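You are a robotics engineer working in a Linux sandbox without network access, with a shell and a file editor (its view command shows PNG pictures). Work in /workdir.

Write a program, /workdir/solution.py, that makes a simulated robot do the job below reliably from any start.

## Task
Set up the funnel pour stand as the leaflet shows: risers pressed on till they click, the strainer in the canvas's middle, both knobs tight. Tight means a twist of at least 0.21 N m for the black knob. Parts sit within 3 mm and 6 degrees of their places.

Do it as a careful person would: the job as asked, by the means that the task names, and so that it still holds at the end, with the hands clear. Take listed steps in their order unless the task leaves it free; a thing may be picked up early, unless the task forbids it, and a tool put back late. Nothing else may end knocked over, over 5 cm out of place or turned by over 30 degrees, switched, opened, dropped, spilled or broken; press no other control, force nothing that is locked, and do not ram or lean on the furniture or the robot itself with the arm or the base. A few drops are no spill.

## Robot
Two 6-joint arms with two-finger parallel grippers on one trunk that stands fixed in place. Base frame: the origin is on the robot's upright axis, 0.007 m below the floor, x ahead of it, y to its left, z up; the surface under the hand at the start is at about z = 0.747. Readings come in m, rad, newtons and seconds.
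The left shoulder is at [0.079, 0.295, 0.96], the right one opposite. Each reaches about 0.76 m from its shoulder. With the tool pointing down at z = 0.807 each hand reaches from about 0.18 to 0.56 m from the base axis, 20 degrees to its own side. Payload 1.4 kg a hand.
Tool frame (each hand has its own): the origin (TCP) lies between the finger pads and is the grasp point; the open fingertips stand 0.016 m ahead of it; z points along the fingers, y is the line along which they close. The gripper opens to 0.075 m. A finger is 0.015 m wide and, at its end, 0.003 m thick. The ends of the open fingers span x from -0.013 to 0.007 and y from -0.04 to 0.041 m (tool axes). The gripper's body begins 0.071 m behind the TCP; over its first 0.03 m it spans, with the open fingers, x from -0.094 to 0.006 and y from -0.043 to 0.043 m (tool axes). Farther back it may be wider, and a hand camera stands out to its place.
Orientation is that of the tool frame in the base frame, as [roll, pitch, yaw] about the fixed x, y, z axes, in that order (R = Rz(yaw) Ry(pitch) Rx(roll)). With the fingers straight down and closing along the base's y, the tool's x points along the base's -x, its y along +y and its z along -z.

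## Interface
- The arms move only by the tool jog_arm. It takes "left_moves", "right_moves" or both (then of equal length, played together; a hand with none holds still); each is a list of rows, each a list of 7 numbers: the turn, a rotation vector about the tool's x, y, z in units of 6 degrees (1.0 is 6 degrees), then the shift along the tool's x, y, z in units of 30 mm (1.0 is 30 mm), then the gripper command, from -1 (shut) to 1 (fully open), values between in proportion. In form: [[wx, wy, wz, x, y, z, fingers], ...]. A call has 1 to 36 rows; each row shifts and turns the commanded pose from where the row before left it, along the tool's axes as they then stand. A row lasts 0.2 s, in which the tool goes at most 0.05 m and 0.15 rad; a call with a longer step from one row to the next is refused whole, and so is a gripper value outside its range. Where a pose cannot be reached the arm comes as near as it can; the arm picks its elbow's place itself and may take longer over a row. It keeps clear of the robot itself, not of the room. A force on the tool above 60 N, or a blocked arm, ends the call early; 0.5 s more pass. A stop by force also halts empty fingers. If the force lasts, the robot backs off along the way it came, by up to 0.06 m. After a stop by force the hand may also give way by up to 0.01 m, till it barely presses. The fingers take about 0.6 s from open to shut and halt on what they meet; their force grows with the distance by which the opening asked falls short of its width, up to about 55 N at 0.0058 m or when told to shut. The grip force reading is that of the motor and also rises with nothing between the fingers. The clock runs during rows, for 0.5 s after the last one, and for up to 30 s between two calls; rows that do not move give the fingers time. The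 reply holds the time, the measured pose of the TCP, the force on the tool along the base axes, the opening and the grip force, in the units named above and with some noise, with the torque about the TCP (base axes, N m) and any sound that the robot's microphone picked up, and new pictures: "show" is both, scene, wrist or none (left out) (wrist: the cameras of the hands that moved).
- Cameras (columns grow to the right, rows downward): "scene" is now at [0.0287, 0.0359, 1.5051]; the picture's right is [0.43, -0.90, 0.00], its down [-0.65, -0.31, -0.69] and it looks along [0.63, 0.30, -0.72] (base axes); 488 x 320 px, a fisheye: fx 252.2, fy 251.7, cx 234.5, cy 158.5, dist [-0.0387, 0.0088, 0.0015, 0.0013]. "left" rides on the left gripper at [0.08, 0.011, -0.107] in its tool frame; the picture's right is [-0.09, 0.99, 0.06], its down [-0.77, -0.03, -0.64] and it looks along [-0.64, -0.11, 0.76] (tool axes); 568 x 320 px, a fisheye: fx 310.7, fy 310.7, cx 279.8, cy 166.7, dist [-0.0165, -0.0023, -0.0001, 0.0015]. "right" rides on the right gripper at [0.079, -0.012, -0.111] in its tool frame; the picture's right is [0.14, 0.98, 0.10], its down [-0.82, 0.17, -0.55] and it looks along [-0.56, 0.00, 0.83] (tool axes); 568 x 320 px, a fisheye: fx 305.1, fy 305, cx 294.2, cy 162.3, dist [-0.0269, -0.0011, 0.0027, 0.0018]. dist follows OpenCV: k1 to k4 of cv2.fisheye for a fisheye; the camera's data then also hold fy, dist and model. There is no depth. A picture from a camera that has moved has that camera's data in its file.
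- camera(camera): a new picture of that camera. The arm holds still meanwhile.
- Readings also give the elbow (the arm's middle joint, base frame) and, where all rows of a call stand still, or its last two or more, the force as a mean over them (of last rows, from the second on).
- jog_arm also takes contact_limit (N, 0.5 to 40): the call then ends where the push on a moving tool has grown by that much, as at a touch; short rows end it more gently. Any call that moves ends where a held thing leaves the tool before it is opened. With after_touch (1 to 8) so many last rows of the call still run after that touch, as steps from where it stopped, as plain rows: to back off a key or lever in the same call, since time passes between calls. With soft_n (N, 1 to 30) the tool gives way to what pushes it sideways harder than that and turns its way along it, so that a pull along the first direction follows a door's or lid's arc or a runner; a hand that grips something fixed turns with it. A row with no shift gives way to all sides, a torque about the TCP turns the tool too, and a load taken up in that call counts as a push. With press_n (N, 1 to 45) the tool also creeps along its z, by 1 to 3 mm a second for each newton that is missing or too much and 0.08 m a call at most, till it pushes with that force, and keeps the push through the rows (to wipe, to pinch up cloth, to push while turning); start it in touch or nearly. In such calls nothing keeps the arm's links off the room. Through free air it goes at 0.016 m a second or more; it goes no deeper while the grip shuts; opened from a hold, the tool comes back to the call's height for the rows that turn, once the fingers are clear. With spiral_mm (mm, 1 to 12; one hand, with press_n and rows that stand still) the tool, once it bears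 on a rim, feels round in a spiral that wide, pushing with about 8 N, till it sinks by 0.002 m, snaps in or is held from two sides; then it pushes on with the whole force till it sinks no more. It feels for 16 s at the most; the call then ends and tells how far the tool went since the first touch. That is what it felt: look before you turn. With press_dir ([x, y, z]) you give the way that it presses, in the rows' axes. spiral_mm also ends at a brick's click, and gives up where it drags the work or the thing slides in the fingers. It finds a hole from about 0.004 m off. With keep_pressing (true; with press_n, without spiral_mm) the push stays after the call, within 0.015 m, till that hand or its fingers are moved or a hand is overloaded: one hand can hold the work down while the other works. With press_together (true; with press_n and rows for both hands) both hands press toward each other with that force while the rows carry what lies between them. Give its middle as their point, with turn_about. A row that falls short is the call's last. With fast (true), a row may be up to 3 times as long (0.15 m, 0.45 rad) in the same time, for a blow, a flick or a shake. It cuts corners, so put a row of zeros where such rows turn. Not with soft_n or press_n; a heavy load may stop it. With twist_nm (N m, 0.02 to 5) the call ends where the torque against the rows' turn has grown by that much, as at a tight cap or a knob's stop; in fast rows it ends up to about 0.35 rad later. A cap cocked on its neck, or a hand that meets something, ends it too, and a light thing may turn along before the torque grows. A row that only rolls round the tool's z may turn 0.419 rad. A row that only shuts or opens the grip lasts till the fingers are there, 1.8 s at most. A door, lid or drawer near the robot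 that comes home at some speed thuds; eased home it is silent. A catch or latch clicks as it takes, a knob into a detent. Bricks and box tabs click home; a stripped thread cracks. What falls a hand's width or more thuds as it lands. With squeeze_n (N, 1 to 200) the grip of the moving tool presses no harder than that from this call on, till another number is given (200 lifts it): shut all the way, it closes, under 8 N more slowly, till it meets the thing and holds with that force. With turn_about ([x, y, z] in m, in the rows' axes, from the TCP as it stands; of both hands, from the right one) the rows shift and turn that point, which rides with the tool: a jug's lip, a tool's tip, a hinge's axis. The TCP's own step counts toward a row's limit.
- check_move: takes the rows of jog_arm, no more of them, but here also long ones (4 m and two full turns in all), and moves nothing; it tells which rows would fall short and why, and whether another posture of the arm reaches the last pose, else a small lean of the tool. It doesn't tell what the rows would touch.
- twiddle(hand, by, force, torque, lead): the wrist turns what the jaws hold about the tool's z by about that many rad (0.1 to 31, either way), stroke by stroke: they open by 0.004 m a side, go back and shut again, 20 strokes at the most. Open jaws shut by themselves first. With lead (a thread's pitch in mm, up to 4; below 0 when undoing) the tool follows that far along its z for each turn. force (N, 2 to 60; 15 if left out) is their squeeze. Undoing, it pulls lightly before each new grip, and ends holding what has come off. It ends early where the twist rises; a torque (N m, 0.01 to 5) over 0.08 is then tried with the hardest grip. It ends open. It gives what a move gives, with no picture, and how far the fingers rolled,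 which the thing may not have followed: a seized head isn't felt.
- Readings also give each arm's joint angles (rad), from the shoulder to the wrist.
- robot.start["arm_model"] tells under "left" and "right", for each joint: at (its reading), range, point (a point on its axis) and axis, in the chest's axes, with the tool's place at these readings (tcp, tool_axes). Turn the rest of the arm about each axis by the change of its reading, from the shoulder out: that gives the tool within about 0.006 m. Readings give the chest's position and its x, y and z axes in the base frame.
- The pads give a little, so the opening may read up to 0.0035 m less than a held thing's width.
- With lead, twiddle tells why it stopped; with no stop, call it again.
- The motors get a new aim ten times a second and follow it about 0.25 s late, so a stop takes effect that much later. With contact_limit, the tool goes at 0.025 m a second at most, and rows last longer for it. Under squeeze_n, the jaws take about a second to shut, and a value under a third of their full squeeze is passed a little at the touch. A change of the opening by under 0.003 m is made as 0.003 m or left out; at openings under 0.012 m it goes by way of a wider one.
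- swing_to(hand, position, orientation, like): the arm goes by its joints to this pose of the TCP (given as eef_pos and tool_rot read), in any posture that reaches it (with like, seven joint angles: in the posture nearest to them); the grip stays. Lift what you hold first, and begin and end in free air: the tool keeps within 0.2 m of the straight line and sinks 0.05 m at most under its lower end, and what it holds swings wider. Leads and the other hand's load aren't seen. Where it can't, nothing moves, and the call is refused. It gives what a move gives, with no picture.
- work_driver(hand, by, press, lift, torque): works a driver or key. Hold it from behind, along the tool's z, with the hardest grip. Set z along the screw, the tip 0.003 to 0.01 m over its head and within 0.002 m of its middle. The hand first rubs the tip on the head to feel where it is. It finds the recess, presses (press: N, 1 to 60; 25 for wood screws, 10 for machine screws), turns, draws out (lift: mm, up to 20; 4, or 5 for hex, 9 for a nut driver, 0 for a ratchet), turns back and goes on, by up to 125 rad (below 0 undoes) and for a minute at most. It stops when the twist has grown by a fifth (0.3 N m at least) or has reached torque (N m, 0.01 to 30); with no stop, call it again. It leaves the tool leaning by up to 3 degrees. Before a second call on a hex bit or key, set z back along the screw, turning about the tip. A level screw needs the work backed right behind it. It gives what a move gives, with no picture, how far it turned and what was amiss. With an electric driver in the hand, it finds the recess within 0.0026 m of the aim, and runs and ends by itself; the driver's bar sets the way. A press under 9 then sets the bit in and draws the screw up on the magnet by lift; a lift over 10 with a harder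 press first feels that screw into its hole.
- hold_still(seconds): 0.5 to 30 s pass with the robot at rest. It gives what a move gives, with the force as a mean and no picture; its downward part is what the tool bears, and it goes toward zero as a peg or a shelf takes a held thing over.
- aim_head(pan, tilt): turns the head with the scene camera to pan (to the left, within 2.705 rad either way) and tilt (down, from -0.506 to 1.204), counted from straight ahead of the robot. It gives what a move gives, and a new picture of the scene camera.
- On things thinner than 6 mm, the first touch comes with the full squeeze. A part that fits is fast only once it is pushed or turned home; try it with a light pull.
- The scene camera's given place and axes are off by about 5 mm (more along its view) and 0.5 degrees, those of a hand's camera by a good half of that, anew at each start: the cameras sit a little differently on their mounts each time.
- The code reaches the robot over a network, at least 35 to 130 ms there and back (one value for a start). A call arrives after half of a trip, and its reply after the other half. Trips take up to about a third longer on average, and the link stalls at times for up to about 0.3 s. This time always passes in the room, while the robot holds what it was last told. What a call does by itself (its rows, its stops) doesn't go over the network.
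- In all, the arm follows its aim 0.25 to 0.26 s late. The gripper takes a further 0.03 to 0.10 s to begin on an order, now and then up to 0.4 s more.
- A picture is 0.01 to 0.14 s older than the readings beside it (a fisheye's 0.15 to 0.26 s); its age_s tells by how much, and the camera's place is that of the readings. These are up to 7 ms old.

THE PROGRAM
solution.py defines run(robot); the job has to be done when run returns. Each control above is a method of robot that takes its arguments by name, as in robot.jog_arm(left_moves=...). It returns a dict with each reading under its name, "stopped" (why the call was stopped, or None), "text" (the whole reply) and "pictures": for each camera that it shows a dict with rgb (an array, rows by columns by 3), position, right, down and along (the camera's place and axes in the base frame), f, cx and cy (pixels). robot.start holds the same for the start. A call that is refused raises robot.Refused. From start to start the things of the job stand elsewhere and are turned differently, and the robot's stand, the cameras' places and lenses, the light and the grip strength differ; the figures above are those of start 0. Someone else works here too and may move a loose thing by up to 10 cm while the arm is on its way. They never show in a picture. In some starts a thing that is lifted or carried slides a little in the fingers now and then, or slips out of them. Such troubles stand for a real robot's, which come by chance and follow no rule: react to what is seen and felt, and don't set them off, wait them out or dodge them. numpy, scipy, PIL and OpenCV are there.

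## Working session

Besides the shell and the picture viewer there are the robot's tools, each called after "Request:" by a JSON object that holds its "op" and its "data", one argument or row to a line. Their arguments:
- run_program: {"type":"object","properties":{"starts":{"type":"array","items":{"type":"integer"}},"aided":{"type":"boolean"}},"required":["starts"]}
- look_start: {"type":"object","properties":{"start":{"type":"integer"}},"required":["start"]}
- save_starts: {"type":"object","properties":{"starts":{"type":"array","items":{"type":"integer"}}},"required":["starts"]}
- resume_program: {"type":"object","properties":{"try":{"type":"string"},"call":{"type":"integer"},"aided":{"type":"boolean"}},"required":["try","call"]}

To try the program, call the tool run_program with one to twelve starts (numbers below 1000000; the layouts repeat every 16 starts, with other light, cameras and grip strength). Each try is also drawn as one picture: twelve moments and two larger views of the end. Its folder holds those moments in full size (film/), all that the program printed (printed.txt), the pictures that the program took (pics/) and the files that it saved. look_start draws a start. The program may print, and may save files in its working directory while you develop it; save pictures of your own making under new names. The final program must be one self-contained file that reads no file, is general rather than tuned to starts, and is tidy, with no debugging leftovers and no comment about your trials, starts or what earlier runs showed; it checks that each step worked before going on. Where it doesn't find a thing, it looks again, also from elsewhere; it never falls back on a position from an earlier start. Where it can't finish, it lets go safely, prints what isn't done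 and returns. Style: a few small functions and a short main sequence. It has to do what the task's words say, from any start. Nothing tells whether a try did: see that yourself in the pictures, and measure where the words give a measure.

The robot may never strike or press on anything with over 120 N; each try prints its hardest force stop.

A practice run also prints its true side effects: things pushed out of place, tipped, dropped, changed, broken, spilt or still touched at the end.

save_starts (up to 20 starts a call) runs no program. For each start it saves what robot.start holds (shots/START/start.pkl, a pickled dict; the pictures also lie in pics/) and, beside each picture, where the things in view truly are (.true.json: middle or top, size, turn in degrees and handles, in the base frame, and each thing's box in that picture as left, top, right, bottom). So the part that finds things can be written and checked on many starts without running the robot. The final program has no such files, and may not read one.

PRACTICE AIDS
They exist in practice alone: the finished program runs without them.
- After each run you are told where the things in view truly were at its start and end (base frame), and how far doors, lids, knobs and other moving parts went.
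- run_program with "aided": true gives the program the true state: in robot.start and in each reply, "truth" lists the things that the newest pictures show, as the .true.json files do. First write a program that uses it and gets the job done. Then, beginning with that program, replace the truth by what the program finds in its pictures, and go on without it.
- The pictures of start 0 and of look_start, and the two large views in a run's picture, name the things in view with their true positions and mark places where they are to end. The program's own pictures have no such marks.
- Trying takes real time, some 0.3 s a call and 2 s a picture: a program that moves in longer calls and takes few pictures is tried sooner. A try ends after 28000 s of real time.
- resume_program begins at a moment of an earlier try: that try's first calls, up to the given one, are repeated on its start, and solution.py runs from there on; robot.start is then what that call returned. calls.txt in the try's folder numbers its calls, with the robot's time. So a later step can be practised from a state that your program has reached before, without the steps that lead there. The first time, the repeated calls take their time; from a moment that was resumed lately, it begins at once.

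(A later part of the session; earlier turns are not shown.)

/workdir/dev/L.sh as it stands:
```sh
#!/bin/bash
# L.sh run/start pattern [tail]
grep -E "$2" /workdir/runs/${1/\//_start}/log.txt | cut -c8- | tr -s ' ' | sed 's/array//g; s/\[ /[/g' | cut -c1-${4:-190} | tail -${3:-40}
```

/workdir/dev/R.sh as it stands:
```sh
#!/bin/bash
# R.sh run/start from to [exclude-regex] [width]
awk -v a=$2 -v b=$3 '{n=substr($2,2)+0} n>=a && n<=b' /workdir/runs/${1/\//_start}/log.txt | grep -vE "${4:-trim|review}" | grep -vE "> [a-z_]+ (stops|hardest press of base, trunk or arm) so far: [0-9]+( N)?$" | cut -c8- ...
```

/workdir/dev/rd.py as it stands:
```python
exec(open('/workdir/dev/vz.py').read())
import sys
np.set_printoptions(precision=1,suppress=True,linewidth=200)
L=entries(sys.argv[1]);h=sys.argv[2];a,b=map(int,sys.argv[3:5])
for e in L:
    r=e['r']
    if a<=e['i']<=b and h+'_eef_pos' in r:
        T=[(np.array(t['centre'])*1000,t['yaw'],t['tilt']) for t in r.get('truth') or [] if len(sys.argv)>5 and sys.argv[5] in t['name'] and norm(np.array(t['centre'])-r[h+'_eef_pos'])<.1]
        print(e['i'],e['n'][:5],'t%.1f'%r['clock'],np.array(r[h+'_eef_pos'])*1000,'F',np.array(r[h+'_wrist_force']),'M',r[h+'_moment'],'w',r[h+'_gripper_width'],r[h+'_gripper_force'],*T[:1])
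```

```bash
cd /workdir; dev/R.sh 055/7 969 1135 "review|trim|cross|anchor|hold |side|line|watch" 200; echo;  dev/R.sh 055/11 832 1010 "review|trim|cross|anchor|hold |side|line|watch|stroke" 200
```

```text
#971 locate bridge 0.598 (([3.9, 2.9, -1.9]), ([-0., -0., 1.]))
#971 plan bridge take [0. 0.] put [2.9 4.7] total 5.338 spot 0 arm 0 grip 37 1.787 [-0.1 -0.6 -0.8] [0. 0.6 -0.8] [0.6 -0. 0.9]
#974 refit bridge 0.553 [-1.3 -2.1 4.1 -0.2 -0.8 2.6]
#977 refit bridge 0.551 [-1.2 0.3 -1.6 5.5 0.4 -1.8]
#984 at grasp [-0.7 -0. 1. 5. 0.5 5.3]
#985 gripped 0.037 0.040
#987 plan bridge take [0. inf] put [2.9 4.7] total 4.163 spot 0 arm 0 grip 39 0.000 [0.1 0.6 -0.8] [0. 0.6 -0.8] [0.6 -0. 0.9]
#987 SNAP holding bridge
#1025 felt [0. 0. 0.] [-1. 0.1 -10.9 -13.9 -7.1 -0.3] TRUE [-2.1 -0.6 135. ] tilt 7 yaw 3 ERR [0.2 0.9 -0.5]
#1025 tapped [0. 0. 0.] [-1. 0.1 -10.9 -13.9 -7.1 -0.3] TRUE [-2.1 -0.6 135. ] tilt 7 yaw 3 ERR [0.2 0.9 -0.5]
#1042 swung [-128.2 -5.4 5.6 121.7 -0.3 3.5] TRUE [-9.5 3.7 114. ] tilt 34 yaw 10 ERR [6.3 -6.6 25. ]
#1050 check bridge 0.059 0.193 15.201 [11.2 -9.1 -0.9 -3.3 1. -6.8] TRUE [-153.6 -42. 35. ] tilt 14 yaw 18 ERR [154. 43.2 102.3]
#1053 check bridge 0.115 0.185 31.176 [29.1 -8.7 0.9 0.1 -9. -5.8] TRUE [-153.6 -42. 35. ] tilt 14 yaw 18 ERR [151.3 45. 103. ]
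#1056 check bridge 0.120 0.170 16.697 [1.2 -16.6 -0.8 -0.2 -2.8 0.2] TRUE [-153.6 -42. 35. ] tilt 14 yaw 18 ERR [150.4 43.4 101.6]
#1061 stand 0.442 0.442 [-2.1 2. 3. -1.6 -1.1 10.3] False
#1064 locate bridge 0.289 (([-47.3, 88.3, -72.2]), ([0., 0., 1.]))
#1067 locate bridge 0.291 (([-52.3, 85.6, -68.2]), ([0., 0., 1.]))
#1070 hunt bridge [0.6 -0.1 0.7] 0.243 [0.8 -0. 0.8]
#1073 hunt bridge [0.3 -0.1 0.7] 0.316 [0.3 -0.1 0.8]
#1076 hunt bridge [0.6 -0.3 0.7] 0.128 [0.6 -0.2 0.8]
#1079 hunt bridge [0.6 0.2 0.7] 0.220 [0.5 0.1 0.8]
#1082 hunt bridge [0.3 -0.3 0.7] 0.157 [0.5 -0.2 0.8]
#1085 hunt bridge [0.3 0.2 0.7] 0.155 [0.4 0.4 0.8]
#1088 hunt bridge [0.6 -0.5 0.7] 0.146 [0.6 -0.6 0.7]
#1091 hunt bridge [0.3 -0.5 0.7] 0.167 [0.5 -0.6 0.8]
#1094 locate bridge 0.308 (([5.6, 46.4, -1.2]), ([-0., -0., 1.]))
#1097 locate bridge 0.236 (([11.9, 15.3, -9.7]), ([0., -0., 1.]))
#1100 hunt bridge [0.3 -0.1 0.7] 0.333 [0.3 -0.1 0.8]
#1103 hunt bridge [0.3 -0.3 0.7] 0.234 [0.5 -0.3 0.8]
#1106 hunt bridge [0.6 -0.1 0.7] 0.243 [0.8 -0. 0.8]
#1109 hunt bridge [0.3 0.2 0.7] 0.165 [0.4 0.2 0.8]
#1112 hunt bridge [0.6 -0.3 0.7] 0.210 [0.8 -0.3 0.8]
#1115 hunt bridge [0.3 -0.5 0.7] 0.226 [0.4 -0.6 0.8]
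#1118 hunt bridge [0.6 0.2 0.7] 0.188 [0.5 0.1 0.8]
#1121 hunt bridge [0.6 -0.5 0.7] 0.132 [0.6 -0.6 0.8]
#1124 locate bridge 0.325 (([-0.5, -1.9, -0.5]), ([-0., -0., 1.]))
#1124 plan bridge take [0.2 0.3] put [2.4 4.7] total 4.690 spot 0 arm 0 grip 36 0.639 [-0.2 -0.5 -0.9] [0.1 0.5 -0.9] [0.6 -0. 0.9]
#1127 refit bridge 0.265 [7.6 7.5 -0.7 3.7 7. -4.2]
#1127 SETBACK bridge the bridge isn't where it was seen
#1132 stand 0.452 0.452 [-2.5 2.1 3.9 0.2 -5.1 8.8] False
#1135 locate bridge 0.283 (([-3. , 12.9, -2.4]), ([-0., 0., 1.]))

#834 locate bridge 0.545 (([-0.8, 0.9, -3.6]), ([-0., 0., 1.]))
#834 plan bridge take [0. 0.1] put [1.5 1.4] total 1.624 spot 0 arm 0 grip 3 0.150 [-0. 0.4 -0.9] [-0. 0.4 -0.9] [0.4 0. 0.9]
#839 refit bridge 0.602 [3.7 1.1 3.1 14.9 2.9 1.4]
#842 refit bridge 0.612 [-1.6 1. -0.5 1.7 2.2 2.7]
#847 at grasp [-1. 0.6 -0.3 1.7 2.1 -3.3]
#848 gripped 0.036 0.035
#850 plan bridge take [0. inf] put [1.3 1.3] total 1.332 spot 0 arm 0 grip 39 0.000 [-0. 0.4 -0.9] [-0. 0.4 -0.9] [0.4 0. 0.9]
#850 SNAP holding bridge
#871 felt [0. 0. 0.] [-0.4 0.9 11. -33.3 -23.4 2. ] TRUE [0.2 3. 149. ] tilt 2 yaw 180 ERR [-0.1 -1.9 3.6]
#873 tapped [0. 0. 0.] [-0.8 2.4 14.9 -35. -66.9 -2.7] TRUE [0.2 3. 149. ] tilt 2 yaw 179 ERR [-0.9 0.1 2.1]
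#889 felt [0. 0. 0.] [-0.1 2. -3.8 -29.6 -36.2 -0.4] TRUE [0.2 4. 134. ] tilt 2 yaw 180 ERR [0.1 -1.6 2.2]
#889 tapped [0. 0. 0.] [-0.1 2. -3.8 -29.6 -36.2 -0.4] TRUE [0.2 4. 134. ] tilt 2 yaw 180 ERR [0.1 -1.6 2.2]
#899 swung [-122.8 -1.5 3.2 127.2 -2.1 1.2] TRUE [-1.8 3.1 136. ] tilt 1 yaw 180 ERR [-0.4 -1.3 0.7]
#907 check bridge 0.528 0.578 3.836 [-2.1 2. -1.8 -4.4 -0.9 0.6] TRUE [-1.1 -0.9 133. ] tilt 0 yaw 180 ERR [1. -0.3 0.2]
#907 DONE bridge TRUE [-1.1 -0.9 133. ] tilt 0 yaw 180 ERR [1.1 0.9 1.5]
#907 SNAP bridge
#910 locate knob 0.648 (([3.8, 3. , 4.6]), ([-0., 0., 1.]))
#910 plan knob take [0. 0.2] put [0.2 0.3] total 0.238 spot 0 arm 0 grip 7 0.068 [0.3 0.1 -1. ] [0.2 0.2 -1. ] [0.4 -0. 0.9]
#915 refit knob 0.622 [-3.4 -2.2 -6.1 -0.6 0.7 -10.9]
#918 refit knob 0.606 [0.6 0.3 -0.8 -0.3 -0.2 9.5]
#926 table -0.610 -2.910
#931 at grasp [-0.7 -0. -0.8 -3. 0. 2.5]
#932 gripped 0.029 0.029
#934 plan knob take [0. inf] put [0.2 0.3] total 0.173 spot 0 arm 0 grip 16 0.000 [0.2 0. -1. ] [0.2 0.2 -1. ] [0.4 -0. 0.9]
#934 SNAP holding knob
#934 arc 13 [0. 0. 0. 0. 0.8 inf inf inf inf inf inf inf inf 0.6 0. 0. ]
#955 felt [0. 0. 0.] [-0.8 0.8 5.2 -16.9 -7.2 3.3] TRUE [124.1 -0.5 149. ] tilt 1 yaw 0 ERR [0. 1.5 0.7]
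#960 pull 13.664 0.123 0.541 TRUE [123.9 -4.5 163. ] tilt 1 yaw -136 ERR [1.5 2.2 1.3] TRUE [-0.2 -3. 141. ] tilt 3 yaw 179 ERR [0.2 3. -6.5]
```

```bash
cd /workdir; python3 dev/rd.py 055/7 right 1008 1044 bridge | sed 's/M \[[^]]*\]//; s/array//; s/jog_a t[0-9.]*//' | tr -s ' ' | cut -c1-150; dev/R.sh 055/7 1040 1042 "review|trim" 200; echo; python3 dev/rd.py 055/11 right 955 972 bridge | sed 's/M \[[^]]*\]//; s/array//; s/jog_a t[0-9.]*//' | tr -s ' ' | cut -c1-150; python3 dev/rd.py 055/11 right 955 972 knob | sed 's/.*((/((/' | cut -c1-100 | sed 's/.*(array//' | tr '\n' ' '; dev/L.sh 055/11 "stroke|regrip" 100 | head -5
```

```text
1010 [545.6 2. 929.8] F [ 1.3 -0.1 -1.8] w 0.0394 50.1 (([561., -57., 932.]), -80.0, 8)
1011 [539. 0.9 900.3] F [-3.5 -1.2 1.3] w 0.0389 49.6 (([553., -59., 905.]), -79.0, 5)
1012 [550.2 2.3 932.3] F [-2.7 -1.4 -1.9] w 0.0389 49.8 (([562., -57., 930.]), -79.0, 8)
1013 [537.2 5.3 896. ] F [7.3 1.5 0.3] w 0.0387 49.8 (([551., -56., 896.]), -79.0, 3)
1014 [546.8 4.2 926.7] F [ 5. 2.2 -2.1] w 0.0385 49.9 (([560., -57., 928.]), -79.0, 9)
1015 [541.2 0.3 907.6] F [2.7 1.5 1.1] w 0.0385 50.2 (([554., -62., 912.]), -79.0, 7)
1016 [545.9 -0.2 908.1] F [-8.2 -1.4 -0.2] w 0.0385 50.2 (([558., -61., 911.]), -79.0, 7)
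1017 [547.5 -1.3 915.8] F [ 2.2 0.4 -3.2] w 0.0385 50.3 (([558., -61., 917.]), -79.0, 8)
1018 [543.5 -1.6 913.8] F [-9.9 -3.2 -0.5] w 0.0385 50.4 (([555., -62., 917.]), -79.0, 7)
1019 [543.8 -0.2 909.9] F [-8.9 -1.5 -1.1] w 0.0385 50.1 (([555., -61., 912.]), -79.0, 6)
1020 [544.7 -1.6 896.1] F [3.2 2. 0. ] w 0.0385 50.6 (([555., -62., 898.]), -79.0, 5)
1021 [549. 2. 902.9] F [-3.4 -1.1 0.1] w 0.0385 49.5 (([562., -59., 904.]), -79.0, 7)
1022 [542.7 -2.4 888. ] F [9.3 3.7 2. ] w 0.0384 50.3 (([554., -62., 891.]), -79.0, 5)
1023 [546.5 0.3 889.8] F [-1. -0.2 1. ] w 0.0384 49.4 (([558., -60., 892.]), -79.0, 6)
1024 [544.8 0.4 882.8] F [-9.9 -2.6 -1.3] w 0.0384 49.8 (([557., -60., 884.]), -79.0, 5)
1025 [545.4 -0. 877.4] F [-2.8 -0.5 1.6] w 0.0354 50.1 (([557., -59., 880.]), -77.0, 7)
1026 [545.1 -1.7 887.8] F [-0.7 0.2 -4.3] w 0.0354 49.9 (([558., -61., 887.]), -77.0, 7)
1027 [549.3 -1.2 908.1] F [7. 2.4 0.1] w 0.0354 49.4 (([563., -61., 906.]), -76.0, 9)
1028 [548.6 -2.4 895.9] F [13.7 2.4 3.4] w 0.0354 49.5 (([561., -62., 898.]), -77.0, 10)
1029 [547.5 -1.7 893.9] F [-1.8 -1.1 3.8] w 0.0354 49.8 (([559., -62., 897.]), -77.0, 9)
1030 [545.9 -1.2 893.4] F [-8.4 -3. 4.5] w 0.0354 49.3 (([558., -61., 897.]), -77.0, 9)
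1031 [545.9 -1.1 893.2] F [-7.9 -2.4 6.1] w 0.0354 50.0 (([558., -61., 897.]), -77.0, 9)
1032 [546.7 -0.8 893.2] F [-11.3 -3.3 5.8] w 0.0354 50.0 (([559., -61., 897.]), -77.0, 9)
1033 [546.5 -0.2 893.8] F [-11.8 -5.4 5.8] w 0.0354 49.9 (([559., -61., 897.]), -77.0, 9)
1034 [545.8 -1.2 892.9] F [ 4.5 0.3 11.1] w 0.0354 49.9 (([559., -61., 897.]), -77.0, 9)
1035 [546.4 -0.1 895.4] F [-4.1 -1.9 -1.7] w 0.0358 5.2 (([559., -61., 897.]), -77.0, 9)
1036 [550.5 -4.6 900.2] F [12.5 3.1 3.1] w 0.0358 5.0 (([561., -61., 901.]), -77.0, 11)
1037 [551.4 -0.9 908.6] F [-4.2 0.2 5.4] w 0.0358 5.3 (([566., -61., 906.]), -76.0, 11)
1038 [548. -2.4 893. ] F [14.9 3.6 -0.6] w 0.036 5.9 (([564., -52., 861.]), -70.0, 36)
1039 [544.3 -0.1 889.1] F [-12. -3.5 -1.3] w 0.036 5.8 (([560., -51., 859.]), -70.0, 34)
1040 [545. -0.7 889.8] F [-10.3 -2.5 -2.4] w 0.0355 47.7 (([560., -51., 859.]), -70.0, 34)
1043 [545.3 -1.8 889.5] F [-8.8 -1.9 -1. ] w 0.0355 48.2 (([560., -51., 859.]), -70.0, 34)
1044 [545.5 -1.9 890.3] F [-5.9 -1.2 -1.4] w 0.0495 0.1 (([521., 18., 797.]), -63.0, 20)
#1041 anchor 0.578 [3.5 2.8 -1. 0.7 -3. -16.7]
#1041 side 0.245 [-6.9 -2. 8. 4.6 180.3 -8. ]
#1042 hold 0.189 [2.9 -0.3 1.6 2. 0.5 -5.4]
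#1042 anchor 0.573 [3. -0.1 2.7 0.3 0.2 -17.3]
#1042 cross [-128.2 -5.4 140.1] [-0.4 0.2 -0.9] 0.000 TRUE [-9.5 3.7 114. ] tilt 34 yaw 10 ERR [6.3 -6.6 25. ]
#1042 swung [-128.2 -5.4 5.6 121.7 -0.3 3.5] TRUE [-9.5 3.7 114. ] tilt 34 yaw 10 ERR [6.3 -6.6 25. ]

955 [407.3 -22.6 899.4] F [-6. -3.9 3.6] w 0.029 28.5
956 [404.5 -20.6 899.3] F [-4.9 -5.3 -1.3] w 0.029 28.3
958 [404. -21. 905.] F [ 0.5 -0.1 -4.5] w 0.029 28.6
959 [403. -22.3 914.5] F [ 1. 0.5 -3.5] w 0.029 28.6
961 [404.2 -20.2 899.6] F [-4.7 -5. -0.5] w 0.029 28.2
962 [404.3 -20.4 899.8] F [-0.4 -1.1 -2. ] w 0.055 0.0
963 [408.8 -24.1 903.9] F [-9.8 -6. -2.2] w 0.055 0.1
964 swing t1711.2 [408.4 -23.9 904.1] F [-0.9 -0.1 0.4] w 0.055 0.1
965 [407.2 -24. 899.8] F [-6.9 -2.9 -0.7] w 0.055 0.1
966 [407.2 -24. 900.2] F [-3.8 -1.2 0.5] w 0.029 28.3
967 [405.8 -24. 899.9] F [8. 5.5 1.2] w 0.029 28.5
968 [405.6 -22.1 899.2] F [-6.3 -3.9 0.5] w 0.029 28.5
969 [405.5 -20.3 899.4] F [-9.4 -8.7 -0.1] w 0.029 29.0
970 [405.6 -20.5 899.7] F [-1.1 -1.7 -1.1] w 0.0548 0.1
971 [407.1 -22.9 903.1] F [-10.2 -6.7 -2.8] w 0.0548 0.0
972 swing t1730.3 [406.9 -23.1 903.3] F [-0.9 -1.1 -1.2] w 0.0548 0.1
([40 ([4 ([405., ([ ([4 ([406 ([4 ([ ( ([4 ([404 ([4 ([4 ([ 971 jog_a t1729.5 [407.1 -22.9 903.1] F [-10.2  -6.7  -2.8] M [-0.01, -0.06, -0.07] w 0.0548 0.0 (ar  #969 stroke [0.09, 0.09, 0.07] 0.029 TRUE [122. -2.4 148. ] tilt 1 yaw 90 ERR [2. 2.9 2.7]
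#978 stroke [0.07, 0.12, 0.15, 0.09] 0.029 TRUE [123. -3.4 149. ] tilt 1 yaw -46 ERR [1.7 4. 1.6]
#987 stroke [0.09, 0.1, 0.13, 0.1] 0.029 TRUE [123. -3.4 147. ] tilt 1 yaw 179 ERR [2. 4.7 4. ]
#998 stroke [0.1, 0.09, 0.17, 0.14] 0.029 TRUE [123. -3.4 147. ] tilt 1 yaw 44 ERR [2. 3. 3.5]
#1006 stroke [0.14, 0.11, 0.12, 0.11] 0.029 TRUE [124. -3.5 146. ] tilt 1 yaw -90 ERR [1.3 3.5 5.5]
```

```bash
cd /workdir && wc -l src/*.py && cat src/a_geom.py src/d_arm.py
```

```text
  185 src/a_geom.py
  227 src/b_view.py
  159 src/c_models.py
  245 src/d_arm.py
  261 src/e_bench.py
   97 src/f_plan.py
  212 src/g_hands.py
  192 src/h_steps.py
   80 src/i_main.py
 1658 total
import itertools
from contextlib import suppress
from functools import partial

import cv2
import numpy as np
from scipy.ndimage import maximum_filter
from scipy.optimize import least_squares
from scipy.spatial import ConvexHull
from scipy.spatial.transform import Rotation

cv2.setNumThreads(1)
MM, DEG = 0.001, np.pi / 180
X, Y, Z = np.eye(3)
norm, inv = np.linalg.norm, np.linalg.inv


# ---------------------------------------------------------------- poses

def unit(v):
    return v / np.maximum(norm(v, axis=-1, keepdims=True), 1e-12)


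def shift(*offset):
    T = np.eye(4)
    T[:3, 3] = np.ravel(offset)
    return T


def turn(rotvec):
    T = np.eye(4)
    T[:3, :3] = cv2.Rodrigues(np.asarray(rotvec, float))[0]
    return T


def spin(axis, angles):
    """Turns about one axis, for one angle or an array of them."""
    K = np.zeros((4, 4))
    K[:3, :3] = np.cross(np.eye(3), axis)
    angles = np.asarray(angles)[..., None, None]
    return np.eye(4) + np.sin(angles) * K + (1 - np.cos(angles)) * (K @ K)


def rotvec(T):
    R = T[:3, :3]
    if np.trace(R) > 2.9999:
        return np.array([R[2, 1] - R[1, 2], R[0, 2] - R[2, 0], R[1, 0] - R[0, 1]]) / 2
    return cv2.Rodrigues(np.ascontiguousarray(R))[0].ravel()


def frame(x, y, z, origin=(0, 0, 0)):
    return np.vstack([np.column_stack([x, y, z, origin]), [0, 0, 0, 1]])


def apply(T, points):
    return points @ np.swapaxes(T[..., :3, :3], -1, -2) + (T[:3, 3] if T.ndim == 2 else T[..., None, :3, 3])


def nudged(T, step):
    """T shifted by step[:3] and turned about its own origin by step[3:], both in the outer axes."""
    out = turn(step[3:]) @ T
    out[:3, 3] = T[:3, 3] + step[:3]
    return out


def gap(A, B):
    """The step that nudges A onto B."""
    return np.concatenate([B[:3, 3] - A[:3, 3], rotvec(B[:3, :3] @ A[:3, :3].T)])


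def nearest(poses, T):
    return poses[norm(poses - T, axis=(1, 2)).argmin()]


def heading(T):
    """The turn about the vertical that a nearly upright pose has."""
    return spin(Z, np.arctan2(T[1, 0], T[0, 0]))


def angle(a, b):
    return np.arccos(np.clip(unit(a) @ unit(b), -1, 1))


# ---------------------------------------------------------------- shapes (given in mm)

def box(x, y, z):
    """Corners of a box; each argument is a (low, high) pair or a half width."""
    spans = [(-s, s) if np.isscalar(s) else s for s in (x, y, z)]
    return np.array(list(itertools.product(*spans)), float)


def ring(radius, z, x=0.0, y=0.0, sides=24):
    a = (np.arange(sides) + 0.5) * 2 * np.pi / sides
    return np.column_stack([x + radius * np.cos(a), y + radius * np.sin(a), np.full(sides, z)])


def hole(radius, z, facing=Z, **where):
    rim = ring(radius, z, **where)
    return np.vstack([rim, rim[:1]]), facing


def lathe(*profile, **where):
    return np.vstack([ring(radius, z, **where) for radius, z in profile])


class Shape:
    """A union of convex pieces. Marks are lines (points, outward normal) on it, which count `bold` times; open shells hide nothing."""

    def __init__(self, pieces, marks=(), shells=(), step=4.0, bold=1):
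        self.pieces, self.marks, self.planes, edges = pieces, marks, [], []
        for points in [*pieces, *shells]:
            hull = ConvexHull(points)
            self.planes.append(np.unique(hull.equations.round(4), axis=0) * [1, 1, 1, MM])
            normals = hull.equations[:, :3]
            for face, (corners, others) in enumerate(zip(hull.simplices, hull.neighbors)):
                for k, other in enumerate(others):
                    if other > face and normals[face] @ normals[other] < 0.99999:
                        a, b = points[np.delete(corners, k)]
                        edges.append((a, b, normals[face], normals[other], normals[face] @ normals[other] < 0.6))
        del self.planes[len(pieces):]
        for line, normal in marks:
            edges += [(a, b, normal, normal, True) for a, b in zip(line, line[1:])]
        rows = []
        for a, b, first, second, sharp in edges:
            n = int(np.ceil(norm(b - a) / step - 0.01))
            rows += [[*(a + (b - a) * (i + 0.5) / n) * MM, *(b - a) / n * MM, *first, *second, sharp] for i in range(n)]
        self.points, self.tangents, self.first, self.second, sharp = np.hsplit(np.array(rows), [3, 6, 9, 12])
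        self.sharp = sharp[:, 0] > 0
        self.tangents[(self.first == self.second).all(axis=1)] *= bold
        self.corners = np.vstack([*pieces, *shells, *(line for line, _ in marks)]) * MM
        self.centre = (self.corners.max(axis=0) + self.corners.min(axis=0)) / 2
        self.half = np.ptp(self.corners, axis=0) / 2
        self.radius = norm(self.corners - self.centre, axis=1).max()

    def distance(self, points):
        """Roughly how far each point lies outside."""
        return np.min([(points @ p[:, :3].T + p[:, 3]).max(axis=1) for p in self.planes], axis=0)

    def bottom(self, pose):
        return apply(pose, self.corners)[:, 2].min()

    def hides(self, points, eye, grow=-0.3 * MM):
        out = np.zeros(len(points), bool)
        near = norm(np.cross(unit(points - eye), self.centre - eye), axis=1) < self.radius + 2 * MM
        for p in self.planes if near.any() else ():
            rate = (eye - points[near]) @ p[:, :3].T + 1e-12
            t = (grow - points[near] @ p[:, :3].T - p[:, 3]) / rate
            out[near] |= np.where(rate < 0, t, 0).max(axis=1, initial=0) < np.where(rate > 0, t, 1).min(axis=1, initial=1)
        return out

    def facing(self, eye):
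        first, second = (((eye - self.points) * n).sum(axis=1) > 0 for n in (self.first, self.second))
        return np.flatnonzero((first != second) | (self.sharp & first))

    def outline(self, eye):
        """Indices of the edge samples that show from a place."""
        index = self.facing(eye)
        return index[~self.hides(self.points[index], eye)]


def hidden(obstacles, points, eye):
    """Which points the obstacles (shape, pose) hide from a place."""
    out = np.zeros(len(points), bool)
    for shape, pose in obstacles:
        back = inv(pose)
        out[~out] = shape.hides(apply(back, points[~out]), apply(back, eye), 1.0 * MM)
    return out


def distance(obstacles, points, reach):
    """How far points lie from the nearest obstacle, up to reach."""
    room = np.full(points.shape[:-1], reach)
    x, y, z = np.ascontiguousarray(np.moveaxis(points, -1, 0))
    for shape, pose in obstacles:
        centre, half = apply(pose, shape.centre), abs(pose[:3, :3]) @ shape.half
        near = (abs(x - centre[0]) - half[0] < room) & (abs(y - centre[1]) - half[1] < room) & (z - centre[2] - half[2] < room)
        room[near] = np.minimum(room[near], shape.distance(apply(inv(pose), points[near])))
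    return room


def joined(parts, shells=()):
    """One shape made of several (shape, pose)."""
    pieces = [apply(pose, piece * MM) / MM for shape, pose in parts for piece in shape.pieces]
    marks = [(apply(pose, line * MM) / MM, pose[:3, :3] @ normal) for shape, pose in parts for line, normal in shape.marks]
    return Shape(pieces, marks, shells)


# ---------------------------------------------------------------- the arms

OPEN = 0.075
FRICTION = np.array([6.5, 6, 7, 9, 11, 11]) / 1000  # rad by which a joint's command leads before it moves
LOAD_FRICTION, DROOP = np.array([(0, 46, 32, 60, 60, 0), (0, 10, 27, 0, 0, 0)]) / 1000  # the same, per metre of gravity's lever
PLAY = np.array([3.5, 2.1, 0.6, 1.4, 2.5, 1.5]) / 1000  # rad by which a motor leads its link
STIFFNESS = np.array([80, 80, 80, 10, 10, 10])  # N m per rad of lead
FINENESS = np.array([10, 10, 10, 1, 1, 1])  # of the tool's readings, against those of the joints
NEAR = np.array([0.8 * MM, 0.8 * MM, 2.2 * MM, 0.025, 0.025, 0.012])  # how far off the tool counts as there
LONGEST_LEAD = 0.228  # by which the commanded pose may lie off the tool
RAISES = np.array([(0, -0.1, 0, 0.1, 0, 0), (0, 0, -0.12, 0.12, 0, 0)])  # the hand is lifted by the shoulder or by the elbow
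OUTLOOKS = np.array([spin(Z, yaw * DEG) @ spin(X, lean * DEG) @ spin(Y, tilt * DEG) @ DOWN
                     for yaw in range(0, 360, 15) for tilt in range(-30, 46, 15) for lean in range(-60, 61, 20)])


class Failure(Exception):
    """The job can't be finished."""


class Trouble(Failure):
    """A step didn't work; the part's job starts over from a fresh look."""


class Arm:
    """One arm. Joint angles q are as its motors read them; tool poses are where the tool truly is."""

    def __init__(self, robot, name, bench):
        self.robot, self.name, self.bench = robot, name, bench
        self.side = 1 if name == "right" else -1
        self.error, self.q, self.clicked, self.held, self.hold = np.zeros(9), np.zeros(6), False, None, None
        self.note(robot.start)
        self.aim, self.opening, self.view = self.motors, OPEN, View(robot.start["pictures"][name])
        self.parked = joint_angles(self.side, shift(0.16, -0.54 * self.side, 1.0) @ spin(Z, -1.1 * self.side) @ DOWN)
        self.mount = self.given_mount = inv(self.reading) @ self.view.pose

    def note(self, reply):
        self.reply, self.width = reply, reply[self.name + "_gripper_width"]
        self.clicked |= "snap" in reply["text"]
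        roll, pitch, yaw = reply[self.name + "_tool_rot"]
        self.reading = shift(reply[self.name + "_eef_pos"]) @ spin(Z, yaw) @ spin(Y, pitch) @ spin(X, roll)
        coarse = np.delete(reply[self.name + "_joint angles"], 2)
        slope = self.levers(coarse, (0, 0, 0)) * FINENESS
        self.motors = coarse + np.linalg.solve(slope @ slope.T + np.eye(6), slope @ (gap(links(self.side, coarse)[2], self.reading) * FINENESS))
        self.q = self.q.clip(self.motors - PLAY, self.motors + PLAY)
        if self.held:
            self.held.pose = self.tool @ self.hold

    def frames(self, q):
        return [shift(self.error[6:]) @ link for link in links(self.side, q + self.error[:6])]

    def joints(self, tool):
        return joint_angles(self.side, shift(-self.error[6:]) @ tool) - self.error[:6]

    @property
    def tool(self):
        return self.frames(self.q)[2]

    @property
    def body(self):
        return hand_blockers(self.tool, self.width) + list(zip(LINKS, self.frames(self.q)))

    @property
    def other(self):
        return self.bench.arms[self.side > 0]

    @property
    def away(self):
        return abs(self.q - self.parked).max() < 0.2

    def levers(self, q, point=(-0.044, 0, -0.12)):
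        """How a point in the tool's frame (by default the hand's middle) shifts and turns with each joint."""
        *moved, still = links(self.side, q + 1e-5 * np.eye(7, 6))[2] @ shift(point)
        return np.array([gap(still, pose) for pose in moved]) / 1e-5

    def drag(self, q):
        """The leads that the joints need against friction and against gravity."""
        lever = self.levers(q)[:, 2]
        load = self.held.kind.weight * self.levers(q, apply(self.hold, self.held.kind.shape.centre))[:, 2] if self.held else 0
        return FRICTION + LOAD_FRICTION * abs(lever), DROOP * lever + load / STIFFNESS

    def room(self, q, opening, reach, obstacles, load=np.zeros((0, 4))):
        """The clearance, up to reach, and the radius of each of the arm's balls at joint angles q."""
        forearm, wrist, tool = self.frames(q)
        half = np.multiply.outer(opening, shift(Y / 2) - np.eye(4))
        groups = ((tool, HAND_BALLS), (tool + tool @ half, FINGER_BALLS), (tool - tool @ half, FINGER_BALLS * [1, -1, 1, 1]),
                  (wrist, WRIST_BALLS), (forearm, FOREARM_BALLS), (tool, load))
        centres = np.concatenate([apply(pose, balls[:, :3]) for pose, balls in groups], axis=1)
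        radii = np.concatenate([balls[:, 3] for _, balls in groups])
        return np.minimum(distance(obstacles, centres, radii + reach), centres[..., 2] - self.bench.table) - radii, radii

    def effort(self, tools, opening, ignore=None):
        """A cost for each tool pose; infinite where it is out of reach or in something's way."""
        q = self.joints(tools)
        cost = strain(q)
        fine = np.isfinite(cost)
        if fine.any():
            room, radii = self.room(q[fine], np.broadcast_to(opening, cost.shape)[fine], 0.02, self.bench.obstacles(ignore))
            tight = np.maximum(1 - room / np.minimum(2 * MM + 1.2 * radii, 0.02), 0)
            cost[fine] += np.where(tight.max(axis=1) < 0.96, 4 * tight.max(axis=1) ** 3 + 0.5 * (tight ** 2).sum(axis=1), np.inf)
        return cost

    def jog(self, aims, openings=None, **options):
        """Sends the commanded pose through these joint angles, one row each."""
        poses, openings = links(self.side, np.array([self.aim, *aims]))[2], openings or [self.opening] * len(aims)
        rows = [np.r_[rotvec(step) / (6 * DEG), step[:3, 3] / 0.03, 2 * opening / OPEN - 1].round(9).tolist()
                for step, opening in zip(inv(poses[:-1]) @ poses[1:], openings)]
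        self.aim, self.opening = aims[-1], openings[-1]
        for first in range(0, len(rows), 36):
            self.note(self.robot.jog_arm(**{self.name + "_moves": rows[first:first + 36]}, show="none", **options))
            if self.reply["stopped"]:
                why = self.reply["stopped"]
                self.relax()
                raise Trouble(why)
        if "out of reach" in self.reply["text"]:
            self.relax()
        return self.reply

    def relax(self):
        """Puts the commanded pose where the tool is."""
        self.aim = self.motors
        self.note(self.robot.swing_to(hand=self.name, position=self.reading[:3, 3].tolist(), like=np.insert(self.q, 2, 0).tolist(),
                                      orientation=Rotation.from_matrix(self.reading[:3, :3]).as_euler("xyz").tolist()))

    def follow(self, path, pace=0.035, **options):
        """Moves through joint angles, at pace metres a row, with each joint's command leading by its friction and load."""
        aims, here = [self.aim], self.q
        friction, sag = self.drag(here)
        lead = (self.aim - here - sag).clip(-friction - 0.035, friction + 0.035) / friction
        for goal in path:
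            sense = np.sign(goal - here) * (abs(goal - here) > 0.0012)
            lead += sense * np.maximum(1 - sense * lead, 0) * np.where(sense * lead > 0.5, 0.4, 1)
            lead[2] *= 1 if sense[2] else 0.5
            for q in np.linspace(here, goal, 2 + int(abs(goal - here).max() / 0.05)):
                friction, sag = self.drag(q)
                aims.append(q + lead * friction + sag)
            here = goal
        aims, self.q = np.array(aims), [self.q, *path][-2]
        poses = links(self.side, aims)[2]
        steps = np.array([gap(a, b) for a, b in zip(poses, poses[1:])])
        along = np.r_[0, np.cumsum(np.maximum(norm(steps[:, :3], axis=1) / pace, norm(steps[:, 3:], axis=1) / min(0.13, 10 * pace)) + 1e-9)]
        marks = along[-1] - np.r_[np.arange(1.0, along[-1])[::-1], 0.4, 0.1, 0, 0]
        return self.jog(np.column_stack([np.interp(marks, along, joint) for joint in aims.T]), **options)

    def move(self, tool, pace=0.02, **options):
        """Moves the tool in a straight line."""
        step = gap(self.tool, tool)
        parts = np.linspace(0, 1, 2 + int(norm(step[:3]) / 0.03 + norm(step[3:]) / 0.2))[1:]
        return self.follow([self.joints(nudged(self.tool, step * part)) for part in parts], pace, **options)

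    def travel(self, goal):
        """Goes to joint angles by a low way that keeps well clear of everything."""
        load, obstacles = np.zeros((0, 4)), self.bench.obstacles(self.held) + self.other.body
        if self.held:
            points = self.held.kind.shape.points
            load = np.insert(apply(self.hold, points[::1 + len(points) // 60]), 3, 2 * MM, axis=1)
        least, best = np.inf, None
        for (up, down), rise in itertools.product(sorted(itertools.product((0, 1, 2, 3, 5, 7), repeat=2), key=sum), RAISES):
            if 0.02 * (up + down) < least:
                vias = [(q + k * rise).clip(JOINT_LOW + 0.04, JOINT_HIGH - 0.04) for q, k in ((self.q, up), (goal, down)) if k]
                path = [self.q, *vias, goal]
                q = np.vstack([np.linspace(a, b, 2 + int(abs(b - a).max() / 0.03))[1:] for a, b in zip(path, path[1:])])
                room = self.room(q, max(self.width, self.opening), 0.05, obstacles, load)[0].min(axis=1)
                cost = 0.02 * (up + down) + np.exp(-room[:-1] / 0.007).sum()
                if cost < least: ROOM[0] = (up, down, room.min(), room.argmin(), len(room))
                least, best = min((least, best), (cost, path[1:]), key=lambda way: way[0])
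        if least > 1.5: log("TIGHT", least, ROOM[0])
        self.follow(best)
        self.relax()

    def trim(self, tool, near=NEAR):
        """A small move. The big joints go in jerks, so the wrist stands in for them where it can. Tells whether the tool was there already."""
        point = apply(self.hold, self.held.kind.foot) if self.held else 0.01 * Z
        miss, slope = gap(self.tool @ shift(point), tool @ shift(point)) / near, self.levers(self.q, point) / near
        if abs(miss).max() < 1:
            return True
        for used in (0, 0, 0), (0, 1, 0), (0, 1, 1), (1, 0, 0), (1, 1, 0):
            weighted = slope * np.r_[used, 1, 1, 1][:, None] * [3, 3, 1, 1, 1, 1]
            step = np.linalg.lstsq(weighted.T, miss * [3, 3, 1, 1, 1, 1], rcond=1e-4)[0]
            if abs(miss - step @ slope).max() < 0.9 and abs(step).max() < 0.08:
                self.follow([self.q + step], 0.02)
                break
        else:
            used = (1, 1, 1)
            self.move(tool)
        log("    trim", used, miss * near * 1000, gap(self.tool @ shift(point), tool @ shift(point))[:3] * 1000, (self.aim - self.q - self.drag(self.q)[1]) / self.drag(self.q)[0])
        return False

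    def settle(self, tool, near=NEAR):
        return any(self.trim(tool, near) for _ in range(9))

    def touch(self, tool, below, up=Z):
        """Lowers the tool toward a pose, and so far below it, till it bears on something. Returns its height over the pose."""
        heights = [np.inf] * 3
        for _ in range(40):
            heights.append(self.tool[2, 3] - tool[2, 3])
            friction, sag = self.drag(self.q)
            load = (self.aim - self.q - sag - 1.7 * friction)[1]
            if heights[-1] < -below or load > (-0.002 if heights[-4] - heights[-1] < 1.5 * MM else 0.01):
                break
            self.trim(shift((heights[-1] - 4 * MM) * up) @ tool, NEAR * [1, 1, 0.5, 2, 2, 2])
        return heights[-1]

    def push(self, base, force=0.0):
        """Pushes the held part down, from joint angles base. Far out, the arm only finds the force by leaning outward too."""
        for slant in np.arange(0, 0.5, 0.02):
            aim = base + self.levers(base, self.hold[:3, 3])[:, :3] @ (slant * self.outward(self.reading[:3, 3]) - Z) * force / STIFFNESS
            if norm(gap(self.reading, links(self.side, aim)[2])[:3]) < LONGEST_LEAD:
                break
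        if force: log("  slant", slant)
        return self.jog([*np.linspace(self.aim, aim, 2 + int(abs(aim - self.aim).max() / 0.03))[1:], aim])

    def outward(self, point):
        return unit((point - [0.06, -0.3 * self.side, 0]) * [1, 1, 0])

    def grip(self, opening, squeeze=200):
        """Sets the fingers. The joints' leads are taken off, lest the arm creep on meanwhile."""
        self.jog([self.motors + self.drag(self.q)[1]] * 2, [self.opening, min(opening, OPEN)], squeeze_n=squeeze)

    def look(self):
        """A picture from the hand's camera; it also tells how a held part sits in the fingers."""
        view = View(self.robot.camera(camera=self.name)["pictures"][self.name])
        if self.held and self.held.kind is not CANVAS:
            kind, view.pose, view.blockers = self.held.kind, self.mount, hand_blockers(np.eye(4), self.width)
            hold, score = track(view, kind.shape, self.hold, kind.play, 20)
            if score < 0.5:
                slid, other = track(view, kind.shape, self.hold, kind.play, 20, (0, 0, 0.007, 0, 2.5 * kind.play[4], 0))
                hold = slid if other > score + 0.1 else hold
            log("hold", score, gap(self.hold, hold) * 1000)
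            self.hold, self.held.pose = hold, self.tool @ hold
        view.pose, view.blockers = self.tool @ self.mount, hand_blockers(self.tool, self.width) + self.other.body
        return view

    def outlooks(self, point, far, slant=0.0, across=0 * Z):
        """Joint angles from which the camera sees a point beyond the fingertips, with a cost for each, the best first."""
        sight = unit(0.03 * Z - self.mount[:3, 3])
        tools = np.concatenate([shift(point) @ OUTLOOKS @ shift(-self.mount[:3, 3] - k * far * sight) for k in (1, 1.3, 1.7)])
        q, sights = self.joints(tools), tools[:, :3, :3] @ sight
        cost = np.repeat([0, 0.8, 2], len(OUTLOOKS)) + 0.15 * abs(q - self.q).max(axis=1)
        cost += (2 + 16 * slant) * (np.arccos(-sights[:, 2]) - slant) ** 2 + 8 * (sights @ across) ** 4
        best = np.argsort(cost + strain(q))[:600]
        cost = cost[best] + self.effort(shift(-0.02 * Z) @ tools[best], OPEN) / 2 + strain(q[best]) / 2
        order = np.argsort(cost)[:np.isfinite(cost).sum()]
        return q[best][order], cost[order]
```

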